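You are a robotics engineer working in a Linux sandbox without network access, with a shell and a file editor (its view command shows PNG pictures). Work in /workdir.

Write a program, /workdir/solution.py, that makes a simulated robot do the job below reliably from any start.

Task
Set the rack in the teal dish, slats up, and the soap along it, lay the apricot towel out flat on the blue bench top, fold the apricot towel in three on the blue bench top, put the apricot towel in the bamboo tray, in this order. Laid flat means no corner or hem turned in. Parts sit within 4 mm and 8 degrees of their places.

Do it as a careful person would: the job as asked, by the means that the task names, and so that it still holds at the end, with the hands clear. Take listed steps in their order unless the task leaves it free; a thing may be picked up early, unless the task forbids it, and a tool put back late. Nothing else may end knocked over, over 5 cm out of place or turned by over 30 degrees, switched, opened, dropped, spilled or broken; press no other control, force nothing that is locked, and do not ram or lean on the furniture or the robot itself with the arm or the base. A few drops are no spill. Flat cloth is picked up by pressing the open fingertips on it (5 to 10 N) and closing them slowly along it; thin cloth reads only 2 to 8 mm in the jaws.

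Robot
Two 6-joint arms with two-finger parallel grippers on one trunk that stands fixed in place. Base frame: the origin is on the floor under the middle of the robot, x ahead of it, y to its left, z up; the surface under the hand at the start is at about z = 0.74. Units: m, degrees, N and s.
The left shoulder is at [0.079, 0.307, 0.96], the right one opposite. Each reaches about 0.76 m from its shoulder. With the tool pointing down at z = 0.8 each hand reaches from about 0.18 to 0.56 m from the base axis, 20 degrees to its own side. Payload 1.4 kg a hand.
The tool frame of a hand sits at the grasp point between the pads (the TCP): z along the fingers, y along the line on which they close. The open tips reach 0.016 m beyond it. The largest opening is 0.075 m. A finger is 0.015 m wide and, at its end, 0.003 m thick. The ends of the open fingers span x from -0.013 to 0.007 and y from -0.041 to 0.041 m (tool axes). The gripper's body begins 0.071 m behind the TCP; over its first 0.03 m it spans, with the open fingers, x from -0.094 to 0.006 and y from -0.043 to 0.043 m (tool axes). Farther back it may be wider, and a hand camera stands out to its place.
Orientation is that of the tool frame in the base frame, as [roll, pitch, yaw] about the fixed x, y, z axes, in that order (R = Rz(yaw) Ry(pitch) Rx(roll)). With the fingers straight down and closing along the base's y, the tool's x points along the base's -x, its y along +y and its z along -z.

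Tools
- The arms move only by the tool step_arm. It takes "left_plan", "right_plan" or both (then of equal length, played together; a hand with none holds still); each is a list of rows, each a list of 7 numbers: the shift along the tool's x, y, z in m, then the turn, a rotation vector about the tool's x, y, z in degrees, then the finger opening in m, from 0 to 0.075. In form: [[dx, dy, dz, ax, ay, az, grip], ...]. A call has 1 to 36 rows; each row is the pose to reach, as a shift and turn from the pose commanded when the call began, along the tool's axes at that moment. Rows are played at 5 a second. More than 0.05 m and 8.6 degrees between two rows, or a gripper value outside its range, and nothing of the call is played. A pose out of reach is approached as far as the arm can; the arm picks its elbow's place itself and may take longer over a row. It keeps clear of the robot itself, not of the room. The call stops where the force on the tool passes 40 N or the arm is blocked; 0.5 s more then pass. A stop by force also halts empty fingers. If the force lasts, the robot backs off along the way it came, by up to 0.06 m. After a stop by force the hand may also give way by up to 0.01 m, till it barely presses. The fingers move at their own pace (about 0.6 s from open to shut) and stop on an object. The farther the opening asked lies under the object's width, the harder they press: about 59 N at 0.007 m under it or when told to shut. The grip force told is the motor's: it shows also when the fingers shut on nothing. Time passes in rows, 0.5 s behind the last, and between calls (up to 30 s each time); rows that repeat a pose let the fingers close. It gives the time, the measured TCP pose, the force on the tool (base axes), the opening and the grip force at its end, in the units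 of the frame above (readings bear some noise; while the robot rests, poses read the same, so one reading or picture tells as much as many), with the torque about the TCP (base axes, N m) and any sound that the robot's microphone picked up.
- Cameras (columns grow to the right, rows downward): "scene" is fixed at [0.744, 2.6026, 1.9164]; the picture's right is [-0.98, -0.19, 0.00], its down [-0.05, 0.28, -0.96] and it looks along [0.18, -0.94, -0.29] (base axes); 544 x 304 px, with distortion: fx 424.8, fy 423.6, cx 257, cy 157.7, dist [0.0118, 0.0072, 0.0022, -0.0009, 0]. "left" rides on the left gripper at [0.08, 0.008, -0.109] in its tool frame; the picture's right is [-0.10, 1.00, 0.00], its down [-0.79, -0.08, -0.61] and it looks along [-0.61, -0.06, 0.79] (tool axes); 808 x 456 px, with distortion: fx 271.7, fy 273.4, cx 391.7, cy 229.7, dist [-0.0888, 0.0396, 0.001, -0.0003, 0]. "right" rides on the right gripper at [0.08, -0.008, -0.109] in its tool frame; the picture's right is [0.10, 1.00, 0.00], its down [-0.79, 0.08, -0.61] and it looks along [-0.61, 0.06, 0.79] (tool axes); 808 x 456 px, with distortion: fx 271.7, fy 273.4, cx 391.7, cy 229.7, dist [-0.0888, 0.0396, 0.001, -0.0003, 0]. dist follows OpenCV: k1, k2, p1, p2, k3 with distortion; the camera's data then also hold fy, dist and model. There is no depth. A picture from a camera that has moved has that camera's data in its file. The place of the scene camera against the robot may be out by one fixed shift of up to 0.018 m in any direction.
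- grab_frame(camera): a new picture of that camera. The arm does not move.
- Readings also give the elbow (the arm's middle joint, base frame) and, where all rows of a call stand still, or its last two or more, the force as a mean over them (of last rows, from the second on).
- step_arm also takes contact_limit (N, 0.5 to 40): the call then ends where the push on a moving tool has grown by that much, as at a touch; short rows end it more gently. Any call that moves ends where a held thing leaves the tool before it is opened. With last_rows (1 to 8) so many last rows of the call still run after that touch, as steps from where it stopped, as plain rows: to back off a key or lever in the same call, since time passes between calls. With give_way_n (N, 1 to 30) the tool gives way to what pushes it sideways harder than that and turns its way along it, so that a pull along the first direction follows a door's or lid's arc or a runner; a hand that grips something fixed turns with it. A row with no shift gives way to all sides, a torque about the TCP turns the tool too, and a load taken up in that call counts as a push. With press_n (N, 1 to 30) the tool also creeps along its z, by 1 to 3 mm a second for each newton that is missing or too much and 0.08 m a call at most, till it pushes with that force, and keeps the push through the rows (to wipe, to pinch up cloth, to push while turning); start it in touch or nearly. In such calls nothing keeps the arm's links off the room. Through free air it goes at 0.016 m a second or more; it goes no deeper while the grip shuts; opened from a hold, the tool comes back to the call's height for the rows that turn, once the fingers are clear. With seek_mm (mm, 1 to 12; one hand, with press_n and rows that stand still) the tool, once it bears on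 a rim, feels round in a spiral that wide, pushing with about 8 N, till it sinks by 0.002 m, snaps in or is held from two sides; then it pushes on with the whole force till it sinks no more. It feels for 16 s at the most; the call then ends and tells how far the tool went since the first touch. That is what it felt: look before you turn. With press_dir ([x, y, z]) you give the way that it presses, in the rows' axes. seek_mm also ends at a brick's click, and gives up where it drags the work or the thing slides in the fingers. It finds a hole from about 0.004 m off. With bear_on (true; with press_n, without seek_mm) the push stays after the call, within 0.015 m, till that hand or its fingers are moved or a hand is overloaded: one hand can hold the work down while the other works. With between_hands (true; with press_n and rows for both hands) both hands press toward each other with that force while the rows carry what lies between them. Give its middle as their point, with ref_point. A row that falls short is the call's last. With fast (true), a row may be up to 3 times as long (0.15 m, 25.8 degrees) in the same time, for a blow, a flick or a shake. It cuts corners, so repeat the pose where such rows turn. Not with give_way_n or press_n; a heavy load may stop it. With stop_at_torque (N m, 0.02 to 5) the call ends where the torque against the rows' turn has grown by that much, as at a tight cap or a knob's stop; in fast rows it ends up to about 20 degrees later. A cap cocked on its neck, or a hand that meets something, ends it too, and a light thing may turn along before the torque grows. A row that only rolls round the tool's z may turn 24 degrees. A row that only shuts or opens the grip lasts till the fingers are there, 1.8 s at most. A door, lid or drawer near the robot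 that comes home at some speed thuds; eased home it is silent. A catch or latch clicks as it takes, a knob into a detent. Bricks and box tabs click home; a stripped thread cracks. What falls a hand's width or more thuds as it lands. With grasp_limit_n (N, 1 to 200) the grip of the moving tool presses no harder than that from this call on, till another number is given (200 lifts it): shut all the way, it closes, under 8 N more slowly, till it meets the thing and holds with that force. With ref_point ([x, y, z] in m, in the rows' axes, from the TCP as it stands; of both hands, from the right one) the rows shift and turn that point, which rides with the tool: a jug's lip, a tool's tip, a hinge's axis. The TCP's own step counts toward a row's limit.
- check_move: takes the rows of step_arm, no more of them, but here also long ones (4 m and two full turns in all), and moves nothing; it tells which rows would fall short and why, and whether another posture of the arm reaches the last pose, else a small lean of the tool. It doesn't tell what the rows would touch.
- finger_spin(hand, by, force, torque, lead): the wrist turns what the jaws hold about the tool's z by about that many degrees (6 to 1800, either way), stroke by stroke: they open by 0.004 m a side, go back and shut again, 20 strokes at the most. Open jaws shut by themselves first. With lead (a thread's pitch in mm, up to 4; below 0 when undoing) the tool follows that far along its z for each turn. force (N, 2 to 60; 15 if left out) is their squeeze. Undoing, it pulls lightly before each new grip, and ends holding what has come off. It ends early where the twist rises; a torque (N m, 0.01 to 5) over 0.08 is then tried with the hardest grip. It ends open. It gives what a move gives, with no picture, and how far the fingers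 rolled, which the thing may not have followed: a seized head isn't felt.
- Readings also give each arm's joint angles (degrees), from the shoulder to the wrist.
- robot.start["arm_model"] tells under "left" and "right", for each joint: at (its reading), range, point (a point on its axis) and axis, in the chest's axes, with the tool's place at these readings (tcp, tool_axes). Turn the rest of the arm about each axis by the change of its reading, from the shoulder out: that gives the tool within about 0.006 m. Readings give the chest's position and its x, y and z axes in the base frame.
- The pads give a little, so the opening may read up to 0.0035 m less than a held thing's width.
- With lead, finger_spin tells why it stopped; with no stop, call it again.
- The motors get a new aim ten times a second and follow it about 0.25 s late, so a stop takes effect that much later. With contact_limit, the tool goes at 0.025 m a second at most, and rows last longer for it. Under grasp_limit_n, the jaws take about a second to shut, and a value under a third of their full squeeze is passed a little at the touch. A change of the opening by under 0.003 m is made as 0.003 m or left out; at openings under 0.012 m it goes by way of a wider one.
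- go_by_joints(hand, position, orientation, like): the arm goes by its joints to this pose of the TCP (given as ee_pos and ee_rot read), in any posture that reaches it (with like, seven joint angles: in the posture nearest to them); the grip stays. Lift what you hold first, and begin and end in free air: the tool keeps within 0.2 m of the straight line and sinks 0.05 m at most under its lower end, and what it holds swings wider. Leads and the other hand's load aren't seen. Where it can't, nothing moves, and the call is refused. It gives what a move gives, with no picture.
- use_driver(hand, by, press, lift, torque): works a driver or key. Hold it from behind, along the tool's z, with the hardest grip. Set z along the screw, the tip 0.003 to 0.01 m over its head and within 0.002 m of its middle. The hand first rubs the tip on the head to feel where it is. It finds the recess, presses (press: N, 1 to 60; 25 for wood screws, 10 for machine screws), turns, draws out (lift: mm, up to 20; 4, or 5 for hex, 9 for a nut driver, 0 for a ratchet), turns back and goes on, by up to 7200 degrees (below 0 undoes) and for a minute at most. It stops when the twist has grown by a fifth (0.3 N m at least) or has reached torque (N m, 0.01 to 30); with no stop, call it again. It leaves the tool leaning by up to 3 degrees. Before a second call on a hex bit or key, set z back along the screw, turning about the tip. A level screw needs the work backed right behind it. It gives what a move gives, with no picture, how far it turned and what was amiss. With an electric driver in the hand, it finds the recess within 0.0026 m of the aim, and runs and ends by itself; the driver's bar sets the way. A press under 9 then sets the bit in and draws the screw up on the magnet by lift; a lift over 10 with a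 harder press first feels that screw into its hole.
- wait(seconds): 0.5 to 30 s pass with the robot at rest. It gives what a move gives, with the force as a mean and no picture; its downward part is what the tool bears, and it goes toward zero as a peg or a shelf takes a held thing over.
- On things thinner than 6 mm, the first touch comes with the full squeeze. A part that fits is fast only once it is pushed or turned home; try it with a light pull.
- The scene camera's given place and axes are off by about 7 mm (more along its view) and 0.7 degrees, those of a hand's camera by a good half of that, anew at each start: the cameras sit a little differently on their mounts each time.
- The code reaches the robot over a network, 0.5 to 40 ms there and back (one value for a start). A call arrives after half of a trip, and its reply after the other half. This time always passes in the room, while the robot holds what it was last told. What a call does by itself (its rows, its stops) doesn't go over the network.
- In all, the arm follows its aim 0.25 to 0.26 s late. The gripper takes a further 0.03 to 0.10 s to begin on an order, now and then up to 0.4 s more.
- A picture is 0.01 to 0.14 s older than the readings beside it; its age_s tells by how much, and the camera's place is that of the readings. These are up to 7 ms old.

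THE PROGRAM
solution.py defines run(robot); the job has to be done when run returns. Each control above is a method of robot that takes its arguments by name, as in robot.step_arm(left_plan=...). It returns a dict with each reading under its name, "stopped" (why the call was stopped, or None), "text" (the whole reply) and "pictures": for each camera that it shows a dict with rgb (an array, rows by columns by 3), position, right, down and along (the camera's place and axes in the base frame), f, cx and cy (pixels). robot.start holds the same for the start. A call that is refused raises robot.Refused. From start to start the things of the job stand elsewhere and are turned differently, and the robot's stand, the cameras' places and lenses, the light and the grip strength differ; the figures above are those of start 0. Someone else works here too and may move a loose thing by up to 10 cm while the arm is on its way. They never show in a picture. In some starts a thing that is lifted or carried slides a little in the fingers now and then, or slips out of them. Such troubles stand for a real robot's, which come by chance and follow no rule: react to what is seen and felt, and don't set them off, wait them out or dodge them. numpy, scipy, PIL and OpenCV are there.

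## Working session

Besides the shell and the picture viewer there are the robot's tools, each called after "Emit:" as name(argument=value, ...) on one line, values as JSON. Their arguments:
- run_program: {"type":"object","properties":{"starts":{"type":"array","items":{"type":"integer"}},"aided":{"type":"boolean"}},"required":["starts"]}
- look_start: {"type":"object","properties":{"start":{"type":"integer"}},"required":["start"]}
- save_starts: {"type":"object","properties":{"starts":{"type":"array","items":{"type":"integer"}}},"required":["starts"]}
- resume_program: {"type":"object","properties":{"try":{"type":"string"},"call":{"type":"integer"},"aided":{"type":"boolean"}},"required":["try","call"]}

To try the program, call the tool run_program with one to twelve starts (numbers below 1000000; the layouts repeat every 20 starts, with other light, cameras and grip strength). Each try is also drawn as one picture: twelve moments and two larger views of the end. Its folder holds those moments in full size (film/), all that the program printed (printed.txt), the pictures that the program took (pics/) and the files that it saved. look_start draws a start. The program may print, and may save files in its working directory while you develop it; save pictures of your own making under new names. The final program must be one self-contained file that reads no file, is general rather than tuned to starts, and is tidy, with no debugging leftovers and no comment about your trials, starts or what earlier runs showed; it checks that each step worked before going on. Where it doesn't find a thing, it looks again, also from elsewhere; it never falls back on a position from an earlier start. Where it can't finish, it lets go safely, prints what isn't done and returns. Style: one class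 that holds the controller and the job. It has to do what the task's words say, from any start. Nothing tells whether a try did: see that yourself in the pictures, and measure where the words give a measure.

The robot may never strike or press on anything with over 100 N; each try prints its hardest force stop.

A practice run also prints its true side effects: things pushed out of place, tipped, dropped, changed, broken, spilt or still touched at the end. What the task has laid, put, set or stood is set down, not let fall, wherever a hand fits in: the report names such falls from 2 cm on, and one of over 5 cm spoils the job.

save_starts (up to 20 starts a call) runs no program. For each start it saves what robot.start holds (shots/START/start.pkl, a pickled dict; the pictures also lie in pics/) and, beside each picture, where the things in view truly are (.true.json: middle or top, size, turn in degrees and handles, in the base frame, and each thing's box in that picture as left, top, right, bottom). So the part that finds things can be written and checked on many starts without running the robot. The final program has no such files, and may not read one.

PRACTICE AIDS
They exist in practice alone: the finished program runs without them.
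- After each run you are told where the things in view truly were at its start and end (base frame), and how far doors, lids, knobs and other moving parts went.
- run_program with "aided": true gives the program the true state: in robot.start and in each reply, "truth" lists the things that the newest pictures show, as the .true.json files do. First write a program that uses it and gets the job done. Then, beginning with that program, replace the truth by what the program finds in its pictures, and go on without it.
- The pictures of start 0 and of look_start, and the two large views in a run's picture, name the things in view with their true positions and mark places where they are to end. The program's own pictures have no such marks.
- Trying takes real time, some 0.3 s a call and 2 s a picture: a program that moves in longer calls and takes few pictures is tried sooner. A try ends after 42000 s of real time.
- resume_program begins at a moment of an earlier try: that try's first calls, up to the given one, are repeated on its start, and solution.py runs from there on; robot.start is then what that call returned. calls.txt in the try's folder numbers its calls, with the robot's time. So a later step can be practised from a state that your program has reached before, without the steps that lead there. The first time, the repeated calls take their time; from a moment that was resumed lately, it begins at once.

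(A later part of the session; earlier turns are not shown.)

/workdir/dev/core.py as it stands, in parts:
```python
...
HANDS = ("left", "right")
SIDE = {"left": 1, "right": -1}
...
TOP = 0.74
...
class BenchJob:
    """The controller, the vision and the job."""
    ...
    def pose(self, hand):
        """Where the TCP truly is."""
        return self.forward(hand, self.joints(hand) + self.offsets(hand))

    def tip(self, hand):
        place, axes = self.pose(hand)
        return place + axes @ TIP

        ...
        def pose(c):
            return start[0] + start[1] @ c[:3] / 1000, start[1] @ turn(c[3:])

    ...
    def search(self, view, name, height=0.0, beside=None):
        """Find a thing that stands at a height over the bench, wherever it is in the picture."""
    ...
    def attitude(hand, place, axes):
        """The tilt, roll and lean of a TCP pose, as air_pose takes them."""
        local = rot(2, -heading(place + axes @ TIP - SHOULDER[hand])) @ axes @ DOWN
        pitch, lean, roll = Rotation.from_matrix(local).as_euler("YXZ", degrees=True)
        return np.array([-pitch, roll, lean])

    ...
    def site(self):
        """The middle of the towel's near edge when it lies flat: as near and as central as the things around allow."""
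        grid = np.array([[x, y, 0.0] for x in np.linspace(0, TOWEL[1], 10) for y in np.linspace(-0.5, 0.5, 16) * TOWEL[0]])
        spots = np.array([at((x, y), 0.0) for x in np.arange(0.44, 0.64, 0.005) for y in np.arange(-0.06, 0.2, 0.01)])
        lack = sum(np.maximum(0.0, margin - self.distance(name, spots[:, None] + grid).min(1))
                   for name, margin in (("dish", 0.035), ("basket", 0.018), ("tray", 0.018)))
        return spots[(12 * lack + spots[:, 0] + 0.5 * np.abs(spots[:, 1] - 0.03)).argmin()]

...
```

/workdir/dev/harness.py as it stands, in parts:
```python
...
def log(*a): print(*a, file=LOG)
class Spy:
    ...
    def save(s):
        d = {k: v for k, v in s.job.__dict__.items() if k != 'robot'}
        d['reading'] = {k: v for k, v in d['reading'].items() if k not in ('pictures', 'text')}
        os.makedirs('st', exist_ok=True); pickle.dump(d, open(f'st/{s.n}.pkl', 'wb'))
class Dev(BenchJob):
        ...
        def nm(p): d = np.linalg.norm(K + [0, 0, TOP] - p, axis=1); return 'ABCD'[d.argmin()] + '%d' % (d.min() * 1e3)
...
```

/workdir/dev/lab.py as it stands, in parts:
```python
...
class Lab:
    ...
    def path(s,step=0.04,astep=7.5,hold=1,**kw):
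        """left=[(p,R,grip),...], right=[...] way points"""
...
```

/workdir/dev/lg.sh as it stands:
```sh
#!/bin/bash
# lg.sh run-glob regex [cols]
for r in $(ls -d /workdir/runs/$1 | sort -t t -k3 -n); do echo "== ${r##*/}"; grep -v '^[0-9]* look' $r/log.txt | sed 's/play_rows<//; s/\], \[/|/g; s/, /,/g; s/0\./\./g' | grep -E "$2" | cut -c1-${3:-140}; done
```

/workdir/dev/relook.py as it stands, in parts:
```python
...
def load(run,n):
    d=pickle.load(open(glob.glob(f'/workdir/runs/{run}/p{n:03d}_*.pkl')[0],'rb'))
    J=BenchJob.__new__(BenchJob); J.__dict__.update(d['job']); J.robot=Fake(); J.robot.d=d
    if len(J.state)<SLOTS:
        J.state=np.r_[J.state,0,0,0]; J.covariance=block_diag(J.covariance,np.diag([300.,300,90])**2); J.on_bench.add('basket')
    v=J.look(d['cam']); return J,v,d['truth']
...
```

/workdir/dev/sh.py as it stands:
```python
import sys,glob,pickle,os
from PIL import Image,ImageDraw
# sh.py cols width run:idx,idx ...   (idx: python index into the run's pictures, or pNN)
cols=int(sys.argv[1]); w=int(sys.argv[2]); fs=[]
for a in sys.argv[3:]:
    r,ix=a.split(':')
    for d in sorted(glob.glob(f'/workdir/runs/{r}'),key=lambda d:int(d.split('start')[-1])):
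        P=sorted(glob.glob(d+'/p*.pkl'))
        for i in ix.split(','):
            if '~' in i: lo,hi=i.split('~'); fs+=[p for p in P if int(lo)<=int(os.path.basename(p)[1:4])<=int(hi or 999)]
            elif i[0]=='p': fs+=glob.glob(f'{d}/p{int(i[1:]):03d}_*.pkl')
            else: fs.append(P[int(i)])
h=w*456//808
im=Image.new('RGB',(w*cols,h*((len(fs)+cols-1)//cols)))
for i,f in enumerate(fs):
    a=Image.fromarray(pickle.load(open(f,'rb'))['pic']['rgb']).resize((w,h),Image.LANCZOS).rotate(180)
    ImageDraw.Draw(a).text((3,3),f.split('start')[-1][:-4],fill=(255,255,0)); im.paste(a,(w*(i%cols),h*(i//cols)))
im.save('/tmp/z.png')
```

View /tmp/z.png

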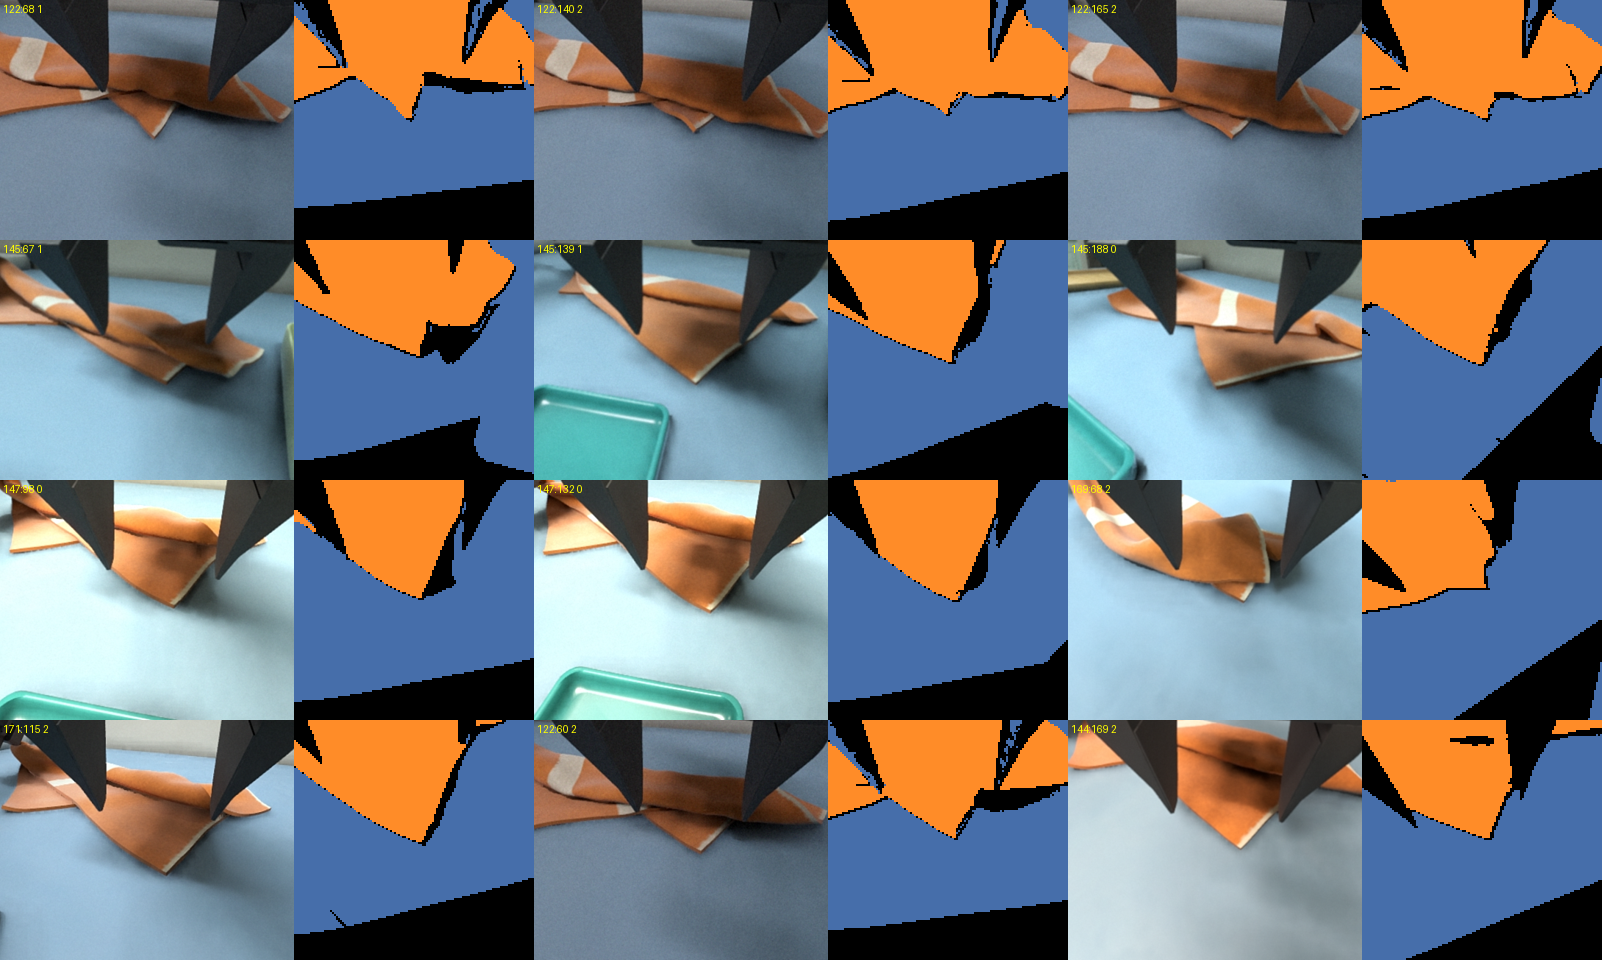

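```bash
cd /workdir/dev; ls /workdir/runs/021_start120/p*.pkl | sed 's/.*\/p//; s/.pkl//' | tr '\n' ' ' | cut -c1-700; echo; ./lg.sh '021_start120' '## (taken|round|flap|spread)' 150 | head -24; python3 sh.py 5 360 '021_start120:45~56,66~77,106~117' '021_start170:41~56,75~86'
```

```text
002_left 003_right 005_left 006_right 008_left 009_right 012_right 020_left 022_left 024_left 026_left 028_left 030_left 032_left 038_left 046_right 048_right 050_right 052_right 054_right 056_right 064_right 068_right 070_right 072_right 074_right 076_right 078_right 086_right 088_right 090_right 092_right 094_right 096_right 104_right 108_right 110_right 112_right 114_right 116_right 118_right 126_left 128_left 130_left 132_left 134_left 136_left 138_left 144_left 152_right 154_right 156_right 158_right 160_right 162_right 168_right 176_right 178_right 188_left 190_left 192_left 194_left 196_left 198_left 200_left 208_left 210_left 

== 021_start120
  ## round 9 {'left': None,'right': None} [[330,-281,29|325,-461,7|500,-477,42|514,-287,7]] .31
  ## round 18 {'left': None,'right': 'anywhere'} RA74 [[581,-44,576|576,-20,463|513,-61,265|486,-16,292]] .1
  ## taken 40 .336 LC16 RA73 [[579,-41,492|574,-26,380|546,-47,180|504,-3,207]] .08
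  ## round 43 {'left': 'hanging','right': None} LC17 [[434,149,3|554,163,5|574,198,300|526,182,346]] .14
  ## taken 58 .372 LC17 RA113 [[414,68,260|471,66,238|530,36,620|464,44,625]] .11
  ## spread 59 LC16 RA110 [[497,-157,214|502,-157,192|482,221,344|424,208,371]] .31
  ## flap 62 LC18 [[617,-157,9|602,-156,6|668,229,65|613,211,96]] .31
  ## round 64 {'left': 'hanging','right': None} LC18 [[617,-157,9|602,-156,6|668,229,65|613,211,96]] .31
  ## taken 80 .385 LC17 RA56 [[477,-6,231|469,24,217|534,45,609|474,20,605]] .11
  ## spread 81 LC18 [[296,230,22|391,262,3|480,227,332|422,212,360]] .17
  ## round 83 {'left': 'hanging','right': None} LC17 [[364,206,4|414,223,3|480,227,332|422,213,360]] .15
  ## taken 98 .378 LC18 RA50 [[462,83,243|515,60,221|542,39,592|490,78,602]] .11
  ## spread 99 LC19 RA45 [[461,-146,288|475,-162,258|483,232,342|426,217,370]] .32
  ## flap 102 LC17 [[645,-161,8|646,-158,3|668,239,59|615,221,91]] .39
  ## round 104 {'left': 'hanging','right': None} LC18 [[645,-161,8|646,-158,3|669,240,59|615,221,91]] .39
  ## taken 120 .363 LC19 RA37 [[477,62,251|535,50,233|549,43,609|484,49,616]] .1
  ## round 123 {'left': None,'right': 'hanging'} RA37 [[579,-126,267|606,-142,254|518,-78,3|418,-39,15]] .14
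  ## taken 146 .363 LC8 RA36 [[548,-5,493|574,-22,499|435,15,153|417,-10,184]] .15
  ## round 149 {'left': 'hanging','right': None} LC8 [[427,111,4|630,115,6|567,200,299|550,180,272]] .13
  ## taken 170 .392 LC5 RA28 [[461,47,206|463,-115,274|521,28,621|517,8,590]] .1
  ## spread 171 LC5 RA25 [[473,-189,324|431,-138,179|478,220,344|473,199,315]] .3
  ## flap 174 LC7 [[649,-206,3|549,-145,9|667,229,58|658,203,25]] .32
  ## round 184 {'left': None,'right': 'flat'} RB34 [[632,-196,3|554,-144,12|684,233,15|645,204,3]] .32
```

View /tmp/z.png

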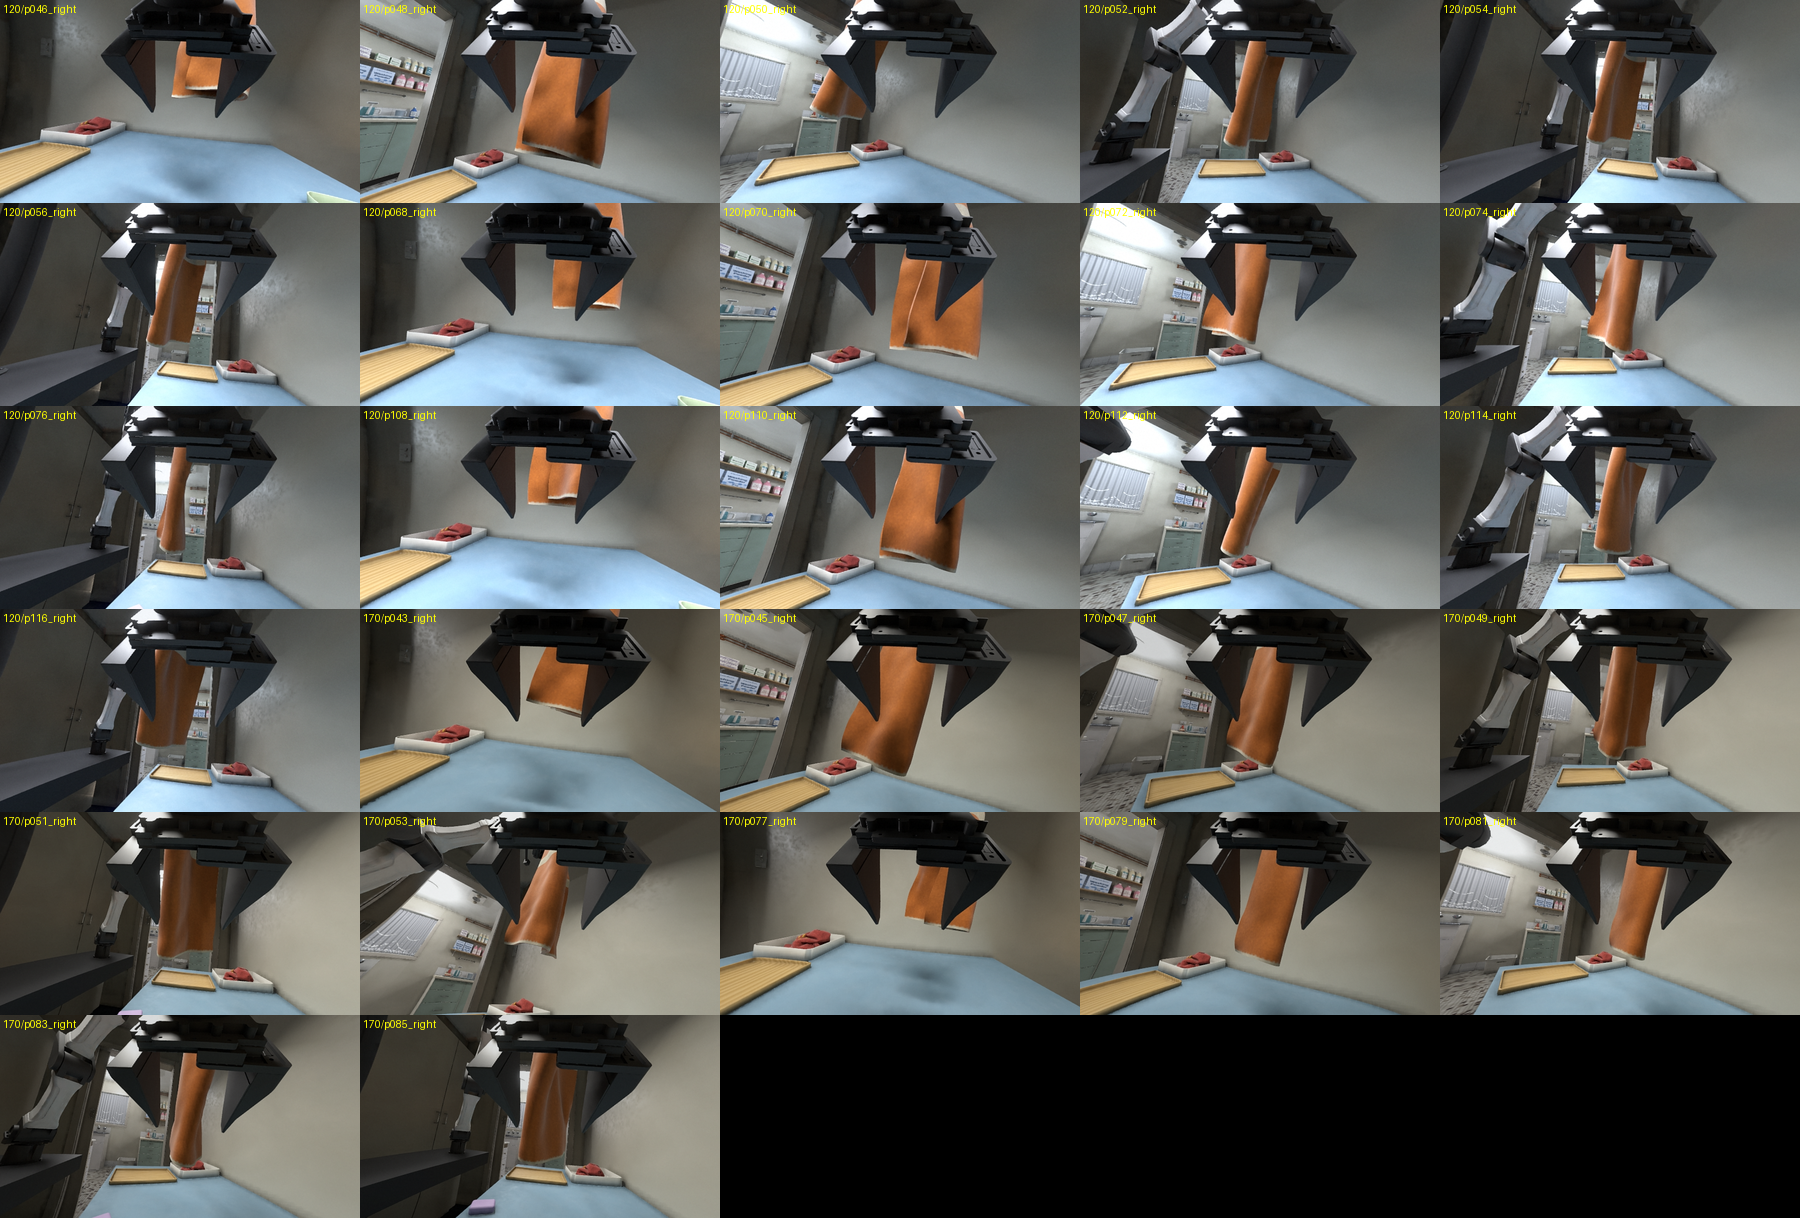

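```bash
cd /workdir/dev; cat > /tmp/p2.py <<'E'
import sys,re,glob,numpy as np,ast
rows=[]
for g in sys.argv[1:]:
  for r in sorted(glob.glob('/workdir/runs/'+g)):
    L=open(r+'/log.txt').read().splitlines(); prev={}
    for i,l in enumerate(L):
        if '## taken' in l:
            w=l.split(); T=float(w[3]); g0=[x for x in L[:i] if 'set_grip<take_lowest' in x][-1]
            h=re.search(r' ([LR])\[',g0).group(1); wd=float(re.search(r'\] w(\S+)',g0).group(1))
            K=np.array(ast.literal_eval(l[l.index('[['):l.rindex(']]')+2])); nm={x[0]:x[1:] for x in w[4:6] if x[0] in 'LR'}
            o='LR'[h=='L']; hl=[x for x in L[:i] if re.search(r' %s\['%o,x) and not '##' in x][-1]; wo=float(re.search(r'%s\[[^\]]*\] w(\S+)'%o,hl).group(1))
            z=np.sort(K[:,2]); fr=[x for x in L[:i] if '## fresh' in x][-1].split()[-1]
            kind=[x for x in L[:i] if '## round' in x][-1]; kind=re.search(r"'(hanging|flat|anywhere)'",kind).group(1)[0]
            rows.append((T,r[-3:],w[2],kind,nm.get(o),wo,nm.get(h),wd,fr,int(z[3]-z[2]),int(z[1]-z[0])))
print('T run call kind holder w_holder taker w_taker endwidth top2 low2')
for x in sorted(rows,key=lambda x:(x[3]=='a',x[0])): print(*x)
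E
python3 /tmp/p2.py '021_*' | sed 's/0\./\./g' | paste - - | column -t -s$'\t'
```

```text
bash: column: command not found
```

```bash
cd /workdir/dev; python3 /tmp/p2.py '021_*' | sed 's/0\./\./g' | paste - - 
```

```text
T run call kind holder w_holder taker w_taker endwidth top2 low2	.363 120 120 h C19 .0043 A37 .0043 .024 7 18
.363 120 146 h A36 .0043 C8 .0046 .072 6 31	.364 170 193 h B82 .0048 C20 .0026 .075 37 5
.367 170 117 h C21 .0038 B87 .0054 .082 3 21	.372 120 58 h C17 .0043 A113 .003 .086 5 22
.372 120 202 f A85 .0024 C18 .0041 .049 102 52	.376 169 92 h D20 .0018 B31 .0043 .063 61 25
.377 170 166 h B78 .0048 C11 .0051 .073 49 0	.378 120 98 h C18 .0043 A50 .0038 .064 10 22
.385 120 80 h C17 .0043 A56 .0016 .115 4 14	.388 170 67 h C22 .0038 A52 .0064 .076 2 8
.392 120 170 h C5 .0046 A28 .0046 .018 31 68	.392 144 52 h C3 .0037 A3 .0024 .126 2 13
.395 169 114 h D20 .0018 A30 .0036 .073 86 28	.395 170 89 h C26 .0038 A47 .0051 .082 5 4
.406 144 161 f C29 .0044 A66 .0051 .056 198 64	.416 169 52 h D21 .0018 A26 .0031 .06 82 33
.426 146 111 f A29 .0036 D38 .005 .067 211 10	.43 122 124 h C37 .0032 A43 .0032 .02 221 111
.444 122 52 h C37 .0032 A29 .0036 .049 222 119	.447 122 85 h C35 .0032 A27 .0029 .038 216 113
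.447 145 109 h C12 .0052 A23 .0026 .028 145 66	.45 144 102 f B37 .0044 D36 .0026 .062 224 78
.451 123 52 h C22 .0027 A18 .0027 .028 237 116	.451 123 98 f D31 .0037 B26 .0027 .062 190 80
.451 171 53 h C17 .0026 A20 .0026 .039 238 118	.453 121 153 f C30 .0043 A24 .0029 .022 207 70
.453 145 131 h C10 .0052 A25 .0026 .02 151 68	.454 121 59 h C20 .005 A21 .003 .032 209 77
.454 147 52 h C58 .003 A13 .0023 .028 209 90	.455 144 81 f B37 .0044 D26 .0026 .052 216 79
.456 122 157 h C37 .0032 A21 .0025 .033 222 111	.458 145 59 h C10 .0052 A23 .0029 .023 156 65
.462 145 87 h C10 .0052 A16 .0034 .023 157 63	.466 145 180 f D31 .0031 B24 .0052 .074 219 73
.47 147 90 f D30 .0036 B26 .0026 .058 207 93	.47 171 85 f D21 .0043 B24 .0026 .049 203 76
.471 146 170 f A30 .0036 C30 .003 .017 224 81	.472 121 96 f B27 .0046 D22 .0025 .061 217 79
.472 168 52 h C24 .0047 A23 .0025 .068 207 90	.475 169 152 f A34 .0029 C26 .0025 .06 237 91
.479 147 124 f D30 .0033 B15 .0023 .045 197 91	.48 146 139 f A33 .0036 C21 .005 .025 217 90
.482 123 193 f A33 .0041 C10 .0027 .012 206 79	.485 146 79 h B1 .0023 D20 .0056 .101 237 103
.487 168 152 h C35 .0022 A28 .0025 .059 202 72	.487 171 107 f D23 .0043 B19 .0026 .035 207 93
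.488 168 124 h C35 .0022 A17 .0025 .065 210 70	.222 170 36 a A110 .0077 C27 .0038 .056 70 31
.299 168 34 a A102 .0065 C29 .005 .077 54 17	.307 144 34 a A105 .0077 C19 .0042 .07 88 36
.313 122 34 a A83 .0094 C37 .0032 .075 157 21	.316 145 40 a A110 .006 C14 .0052 .077 50 23
.322 121 40 a A97 .0067 C22 .005 .075 104 35	.322 147 34 a A105 .0059 C54 .003 .061 57 6
.322 171 34 a A97 .0066 C19 .0026 .078 62 29	.331 123 34 a A113 .0065 C25 .0027 .038 93 48
.336 120 40 a A73 .0076 C16 .0046 .031 112 27	.35 169 34 a A124 .0059 D23 .0054 .069 42 18
.393 146 31 a D88 .0079 B20 .002 .078 104 47	.399 146 49 a D88 .0079 B15 .0023 .072 104 50
.42 168 106 a A59 .004 C32 .0025 .047 151 40	
```

```bash
cd /workdir/dev; python3 - <<'E'
import pickle,glob
from PIL import Image
im=Image.new('RGB',(1616,912))
for i,s in enumerate((120,147,146,122)):
    f=[p for p in sorted(glob.glob(f'/workdir/runs/021_start{s}/p01*_right.pkl'))][0]
    im.paste(Image.fromarray(pickle.load(open(f,'rb'))['pic']['rgb'][::-1,::-1]),(808*(i%2),456*(i//2)))
im.save('/tmp/z.png')
E
./lg.sh '021_start120' '.' 150 | sed -n '6,18p'
```

```text
  ## round 9 {'left': None,'right': None} [[330,-281,29|325,-461,7|500,-477,42|514,-287,7]] .31
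10 11.4 park<take_from_basket 6 L[.27  .4   .223] w.0751 F[2.8,.6,-1.1] 
11 13.6 take_from_basket<spread_out 8 R[ .39  -.347  .07 ] w.0521 F[-.2,.1,1.9] 
13 14.9 move<pinch 3 R[ .39  -.342  .028] w.0521 F[-.1,-.4,2.3] 
14 17.0 press<pinch<take_from_basket<spread_out 8 R[ .392 -.341  .016] w.0521 F[-.1,.1,6.0] 
15 19.5 press<pinch<take_from_basket<spread_out 7 R[ .39  -.342  .017] w.0203 F[.8,.4,1.3] stopped in row 5 (right hand): the held thing left the tool
16 2.6 move<pinch 3 R[ .387 -.341  .048] w.0084 F[.2,-.2,-1.2] 
17 28.7 sweep<take_from_basket<spread_out 36 R[ .507 -.072  .591] w.0076 F[2.1,1.4,4.1] 
18 3.0 sweep<take_from_basket<spread_out 4 R[ .521 -.027  .616] w.0076 F[-2.6,-2.7,-3.6] 
  ## round 18 {'left': None,'right': 'anywhere'} RA74 [[581,-44,576|576,-20,463|513,-61,265|486,-16,292]] .1
19 33.0 move<sight_corner 12 L[ .364 -.025  .217] w.0751 F[-.9,2.9,-.1] 
21 35.5 sweep<sight_corner<take_lowest 9 R[ .521 -.025  .532] w.0076 F[3.2,3.2,2.2] 
23 37.2 move<sight_corner 5 L[.405 .015 .232] w.0751 F[.4,-1.1,.9] 
```

View /tmp/z.png

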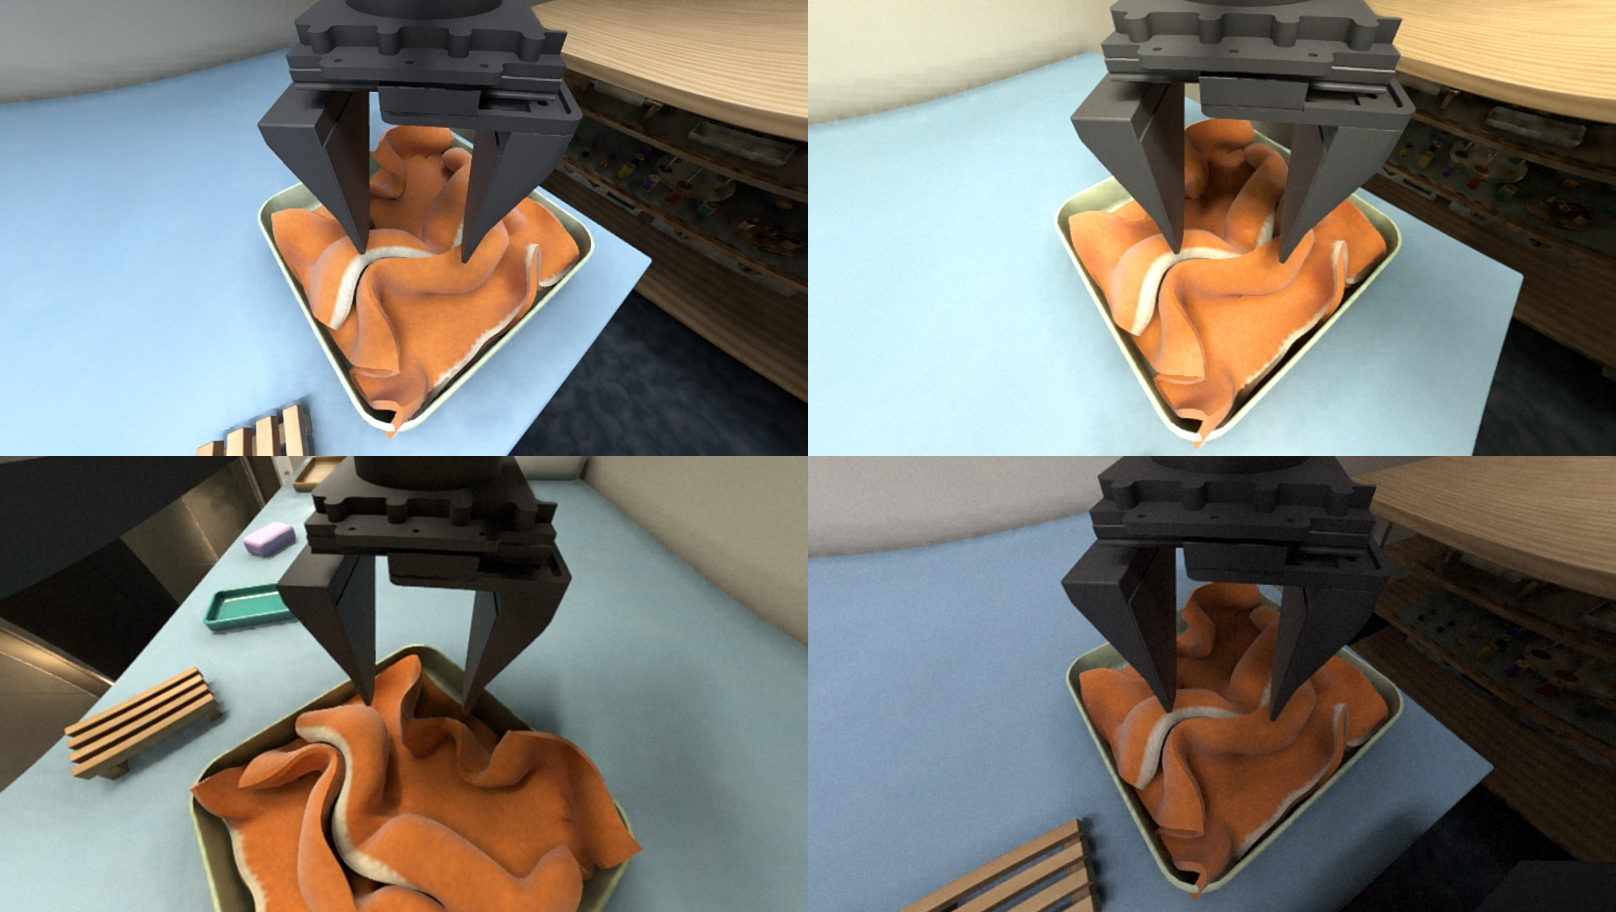

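```bash
cd /workdir/dev; ./lg.sh '021_start121' '.' 210 | sed -n '/^133/,/round 138/p'; ./lg.sh '021_start144' '.' 210 | sed -n '/^139/,/round 144/p';  ./lg.sh '021_start146' '.' 210 | sed -n '/^151/,/round 154/p'; ./lg.sh '021_start147' '.' 210 | sed -n '/^140/,/inspect/p' | head -8; grep -h 'left the tool' /workdir/runs/021_*/log.txt | awk '{print $3}' | sort | uniq -c | sort -rn
```

```text
133 257.2 move<pinch 3 R[ .454 -.08   .011] w.0040 F[5.9,2.9,-1.1] 
  ## round 133 {'left': 'flat','right': 'flat'} LC36 RB39 [[672,-146,3|434,-113,3|463,303,27|701,302,3]] .89
134 261.0 sweep<turn_line<lay_down 16 L[.566 .266 .335] w.0043 F[5.7,-1.8,2.6] R[ .567 -.109  .339] w.0043 F[.7,3.3,-.7] 
  ## curtain 134 LC34 RB37 [[582,-132,122|564,-119,303|542,290,333|636,287,159]] .2
135 264.2 sweep<lay_down<spread_out 13 L[.751 .272 .31 ] w.0043 F[-3.1,-2.9,-.7] R[ .746 -.11   .311] w.0043 F[.9,3.6,-.7] 
136 268.6 sweep<lay_down<spread_out 25 L[.583 .306 .058] w.0043 F[.0,.1,-.7] R[ .578 -.138  .06 ] w.0000 F[-.7,-.2,-.4] stopped in row 17 (right hand): the held thing left the tool; the commanded pose is now th
  ## laid 136 LC35 [[718,-121,3|611,-42,3|560,331,69|733,326,3]] .76
137 27.3 set_grip<let_go<spread_out<towel_job 3 R[ .578 -.138  .06 ] w.0748 F[.4,.0,.5] 
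138 272.7 sweep<let_go<spread_out 9 R[ .542 -.176  .156] w.0748 F[4.6,1.8,1.1] 
  ## round 138 {'left': 'flat','right': None} LC35 [[718,-121,3|611,-42,3|560,331,69|733,326,3]] .76
139 263.4 move<pinch 3 R[ .468 -.148  .009] w.0046 F[-.1,.2,-1.2] 
  ## round 139 {'left': 'flat','right': 'flat'} LC34 RB37 [[653,-193,3|447,-178,3|458,240,22|699,249,3]] .83
140 267.2 sweep<turn_line<lay_down 16 L[.568 .214 .338] w.0044 F[-5.0,-2.1,-4.3] R[ .569 -.16   .339] w.0048 F[-.1,2.5,-.7] 
  ## curtain 140 LC37 RB40 [[591,-176,118|562,-171,301|538,237,332|619,249,162]] .21
141 27.4 sweep<lay_down<spread_out 13 L[.75  .222 .31 ] w.0044 F[-6.4,-1.5,-1.2] R[ .746 -.157  .312] w.0048 F[-3.4,3.2,-.4] 
142 273.5 sweep<lay_down<spread_out 25 L[.688 .256 .169] w.0044 F[.3,.5,.5] R[ .688 -.194  .17 ] w.0000 F[-1.0,.1,-.3] stopped in row 10 (right hand): the held thing left the tool; the commanded pose is now th
  ## laid 142 LC42 [[738,-72,3|672,-16,3|655,281,161|732,311,3]] .34
143 275.0 set_grip<let_go<spread_out<towel_job 3 R[ .689 -.194  .171] w.0748 F[3.0,1.0,.2] 
144 277.4 sweep<let_go<spread_out 9 R[ .642 -.236  .262] w.0748 F[2.9,.9,.5] 
  ## round 144 {'left': 'flat','right': None} LC42 [[738,-72,3|672,-16,3|655,281,161|732,311,3]] .34
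151 278.8 move<pinch 3 R[ .553 -.075  .009] w.0023 F[-2.7,-1.0,.4] 
152 282.1 sweep<turn_line<find_second_corner 19 L[.581 .142 .295] w.0036 F[-6.3,1.3,-4.3] R[ .54  -.087  .041] w.0000 F[-3.1,-1.0,-.8] stopped in row 13 (right hand): the held thing left the tool; the commanded
  ## steep 152 LA35 [[563,172,291|606,171,68|621,-157,6|506,-32,3]] .26
153 283.6 set_grip<let_go<spread_out<towel_job 3 R[ .54  -.088  .04 ] w.0749 F[-2.6,-1.5,-.1] 
154 285.9 sweep<let_go<spread_out 9 R[ .503 -.136  .134] w.0749 F[2.1,1.0,-1.0] 
  ## round 154 {'left': 'flat','right': None} LA35 [[563,172,288|631,175,71|621,-157,6|506,-32,3]] .26
140 247.2 sweep<turn_line<find_second_corner 18 L[.625 .095 .39 ] w.0033 F[1.8,-.5,-.6] R[ .597 -.042  .074] w.0050 F[1.9,.8,-1.7] 
  ## steep 140 LD33 RA35 [[571,-67,75|714,-64,3|586,179,193|608,122,380]] .2
  ## round 140 {'left': 'flat','right': 'flat'} LD33 RA35 [[571,-67,75|714,-64,3|586,179,193|608,122,380]] .2
141 25.8 sweep<turn_line<lay_down 15 L[.633 .219 .35 ] w.0033 F[-5.2,-.9,-2.7] R[ .628 -.163  .34 ] w.0050 F[2.9,2.1,1.0] 
  ## curtain 141 LD27 RA33 [[598,-177,332|631,-187,108|649,252,128|611,236,346]] .19
142 254.0 sweep<lay_down<spread_out 13 L[.808 .224 .306] w.0033 F[.2,-1.7,1.2] R[ .808 -.166  .319] w.0050 F[-1.6,1.5,.3] 
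143 259.5 sweep<lay_down<spread_out 25 L[.534 .222 .012] w.0033 F[1.4,-1.5,1.5] R[ .537 -.16   .012] w.0050 F[3.3,3.1,.1] 
  ## laid 143 LD32 RA34 [[509,-176,25|765,-192,3|764,258,3|521,240,36]] .95
      4 play_rows<move<pinch
      3 press<pinch<take_from_basket<spread_out
      2 play_rows<sweep<lay_down<spread_out
      1 press<pinch<take_corner<find_second_corner
      1 play_rows<sweep<turn_line<hand_over
      1 play_rows<sweep<turn_line<find_second_corner
```

```bash
cd /workdir/dev; grep -h '## inspect' /workdir/runs/021_start{121,123,144,147,169,171}/log.txt | sed 's/.*inspect //; s/, /,/g; s/0\./\./g; s/ext \[[^]]*\]//' | cut -c1-200; python3 - <<'E'
import pickle,glob,re
from PIL import Image,ImageDraw
ims=[]
for s in (121,123,144,147,169,171):
    for l in open(f'/workdir/runs/021_start{s}/log.txt'):
        m=re.search(r'## inspect (\d+).*flat (\w).*TRUE (\S+)',l)
        if m and float(m.group(3))>.8:
            n=int(m.group(1)); f=glob.glob(f'/workdir/runs/021_start{s}/p{n:03d}_*.pkl')[0]
            a=Image.fromarray(pickle.load(open(f,'rb'))['pic']['rgb'][::-1,::-1]).crop((60,170,560,456)); ImageDraw.Draw(a).text((3,3),f'{s} {n} {m.group(2)} {m.group(3)}',fill=(255,255,0)); ims.append(a)
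            f=glob.glob(f'/workdir/runs/021_start{s}/p{n-1:03d}_*.pkl')[0]
            ims.insert(-1,Image.fromarray(pickle.load(open(f,'rb'))['pic']['rgb'][::-1,::-1]).crop((250,170,750,456)))
im=Image.new('RGB',(2000,286*((len(ims)+3)//4)))
for i,a in enumerate(ims): im.paste(a,(500*(i%4),286*(i//4)))
im.save('/tmp/z.png')
E
```

```text
117 mid [.576 .088] yaw -3 span .430 depth .258  area .1093 diag .497 flat False TRUE .94 top 29 diag 501 507 [[666,-145,3],[432,-128,3],[452,308,13],[707,298,3]] 
119 mid [.584 .038] yaw 1 span .429 depth .257  area .1038 diag .479 flat False TRUE .86 top 19 diag 483 469 [[456,-190,6],[645,-181,3],[653,252,3],[443,243,4]] 
143 mid [.59  .043] yaw 1 span .432 depth .270  area .1113 diag .498 flat True TRUE .98 top 11 diag 509 509 [[456,-185,7],[711,-183,3],[696,264,3],[443,250,8]] 
123 mid [.585 .037] yaw 0 span .428 depth .256  area .1061 diag .491 flat False TRUE .9 top 24 diag 488 506 [[659,-191,3],[451,-186,3],[451,251,7],[708,250,3]] 
148 mid [.646 .04 ] yaw 0 span .433 depth .272  area .1130 diag .505 flat True TRUE 1.0 top 10 diag 516 512 [[507,-192,4],[765,-193,3],[764,256,3],[506,249,4]] 
126 mid [ .601 -.086] yaw -17 span .277 depth .149  area .0360 diag .280 flat False TRUE .32 top 74 diag 259 281 [[520,-223,3],[644,-236,3],[548,35,7],[612,43,22]] 
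173 mid [.588 .   ] yaw 0 span .433 depth .272  area .1124 diag .495 flat False TRUE .99 top 10 diag 516 506 [[448,-231,7],[706,-231,3],[704,218,3],[445,203,4]] 
131 mid [.672 .095] yaw 1 span .434 depth .265  area .1068 diag .496 flat False TRUE .9 top 23 diag 474 509 [[542,-136,4],[801,-131,3],[719,304,4],[528,299,4]] 
156 mid [.66  .098] yaw 1 span .442 depth .269  area .1143 diag .510 flat True TRUE .94 top 26 diag 493 515 [[525,-137,3],[788,-131,3],[737,309,3],[519,309,4]] 
```

View /tmp/z.png

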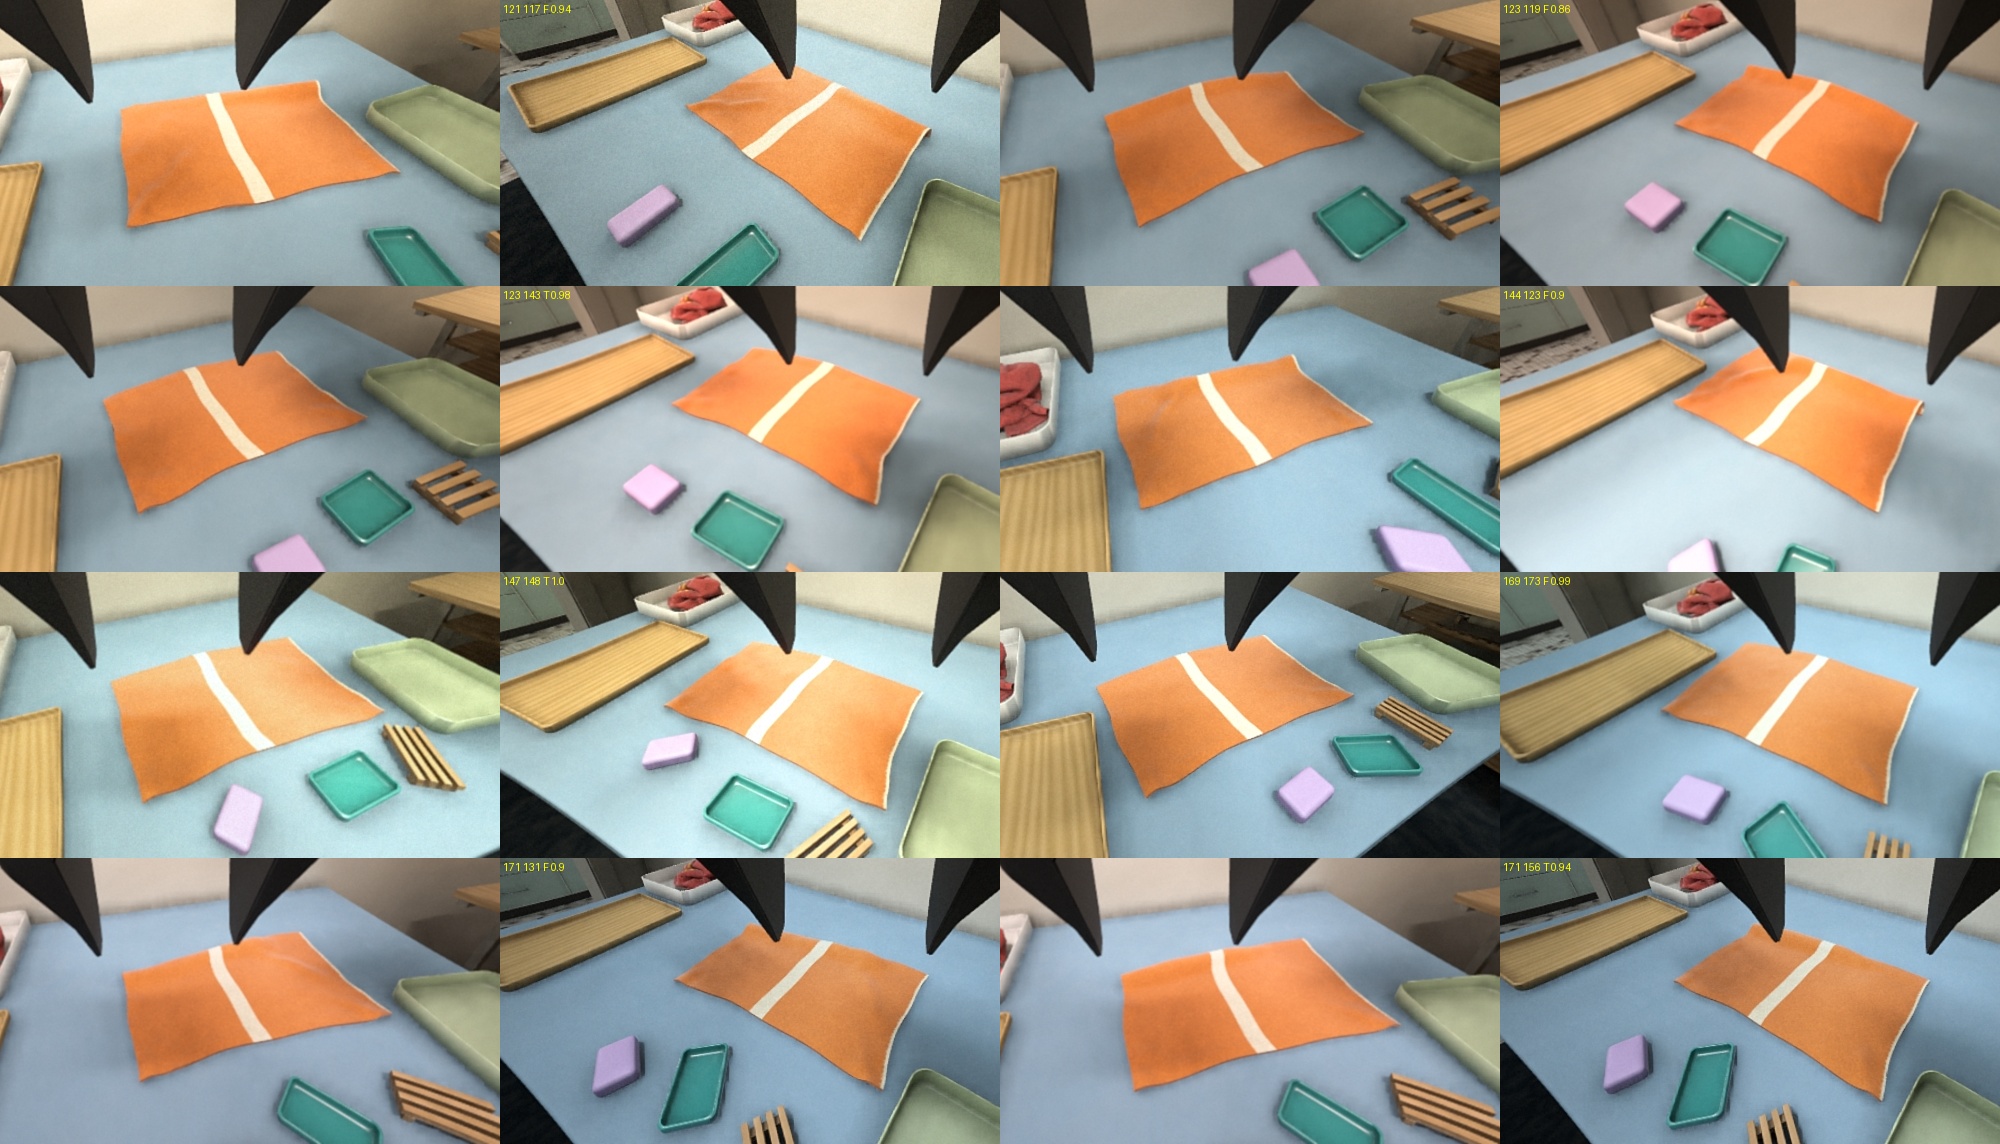

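```bash
cd /workdir/dev; cat > /tmp/p3.py <<'E'
import sys,re,glob,numpy as np,ast,pickle
sys.path.insert(0,'/workdir/dev')
from core import *
np.set_printoptions(precision=3,suppress=True,linewidth=200)
def job(r,n):
    J=BenchJob.__new__(BenchJob); J.__dict__.update(pickle.load(open(f'{r}/st/{n}.pkl','rb'))); return J
def K(l): return np.array(ast.literal_eval(l[l.index('[['):l.rindex(']]')+2]))
for g in sys.argv[1:]:
  for r in sorted(glob.glob('/workdir/runs/'+g)):
    L=[l for l in open(r+'/log.txt').read().splitlines() if '##' in l]
    for i,l in enumerate(L):
        if '## curtain' in l and i+2<len(L) and 'laid' in L[i+1] and 'inspect' in L[i+2]:
            n=int(l.split()[2]); J=job(r,n)
            if 'hanging' in J.hold.values(): continue
            k=K(l); e=K(L[i+2]); o=[]; J2=job(r,n+1)
            for h in HANDS:
                t=(J.tip(h)-[0,0,TOP])*1e3; a=np.linalg.norm(k-t,axis=1).argmin(); b=a^1
                d=(k[b]-t)*[1,SIDE[h],1]; att=J.attitude(h,*J.pose(h))
                o.append('%s gt%3d roll%3d hang %s top %s => %d'%(h[0],J.grip_turn[h]*SIDE[h],att[1]*SIDE[h],d.round().astype(int),((k[a]-t)*[1,SIDE[h],1]).round().astype(int),e[b][0]-e[a][0]))
            print(r[-3:],n,'far %.2f'%(J2.tip('left')[0]-J.site()[0]),*o,re.search(r'TRUE (\S+)',L[i+2]).group(1))
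E
python3 /tmp/p3.py '021_*' '020_*' '019_*' 2>&1 | tail -32
```

```text
(no output)
```

```bash
cd /workdir/dev; sed -i "s/if '## curtain' in l and i+2<len(L) and 'laid' in L\[i+1\] and 'inspect' in L\[i+2\]:/if '## curtain' in l and i+3<len(L) and 'laid' in L[i+1] and 'inspect' in L[i+3]:/; s/L\[i+2\]/L[i+3]/g" /tmp/p3.py; python3 /tmp/p3.py '021_*' '020_*' '019_*' 2>&1 | tail -32
```

```text
121 110 far 0.31 l gt  7 roll-35 hang [  44   27 -192] top [-17  26  -8] => 255 r gt 13 roll -4 hang [  47   20 -211] top [-28  12 -15] => 234 0.94
123 112 far 0.31 l gt  9 roll-22 hang [  20   38 -176] top [-31  19  -2] => 210 r gt 11 roll-15 hang [  19   18 -205] top [-21  26  -4] => 189 0.86
123 136 far 0.31 l gt 16 roll-17 hang [  23   27 -205] top [-29  15   2] => 253 r gt 14 roll-11 hang [  14   40 -187] top [-21  18  -9] => 255 0.98
144 116 far 0.31 l gt 13 roll-21 hang [  10   25 -189] top [-26  24  -8] => 257 r gt  9 roll-15 hang [  11   24 -197] top [  0  16 -40] => 208 0.9
147 141 far 0.31 l gt 12 roll-21 hang [  16   33 -222] top [-22  17  -4] => 258 r gt  8 roll-20 hang [   3   24 -232] top [-30  14  -8] => 258 1.0
169 166 far 0.31 l gt 10 roll-18 hang [ -25   23 -223] top [-22  17  -9] => 259 r gt 14 roll-16 hang [  20   29 -226] top [-24  24 -12] => 258 0.99
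171 124 far 0.28 l gt 11 roll-31 hang [  13   23 -223] top [-18  12 -12] => 191 r gt  9 roll-13 hang [  14   31 -203] top [-22  21 -16] => 259 0.9
171 148 far 0.28 l gt 15 roll-28 hang [ -10    9 -209] top [-23  10 -10] => 218 r gt 11 roll-11 hang [   8   45 -198] top [-33  10 -12] => 263 0.94
102 126 far 0.31 l gt 23 roll-11 hang [ -39  -57 -214] top [-24  13  -1] => 66 r gt  9 roll-16 hang [   7  -57 -215] top [ -4  33 -11] => 18 0.23
117 112 far 0.31 l gt 10 roll-25 hang [  24   21 -197] top [-25  25   1] => 258 r gt 13 roll-10 hang [  30   24 -194] top [ 12   2 -39] => 250 0.98
t80 109 far 0.31 l gt 12 roll-21 hang [  91  -62 -204] top [-31  18  -6] => 244 r gt 13 roll-15 hang [   7  -53 -211] top [-27  19  -4] => 227 0.62
t80 133 far 0.31 l gt 14 roll-20 hang [ 102  -80 -177] top [-19   9 -10] => 244 r gt 14 roll-12 hang [  44  -31 -167] top [-25  12 -13] => 235 0.61
t81 144 far 0.31 l gt 14 roll-18 hang [ 105    1 -205] top [-28  14   4] => 246 r gt 34 roll 10 hang [-106  -36 -162] top [-20   7  -1] => 232 0.64
t96 136 far 0.28 l gt 12 roll-32 hang [  36    6 -224] top [-21  10 -14] => 256 r gt 12 roll -7 hang [  16   27 -223] top [-30  15 -10] => 254 1.0
```

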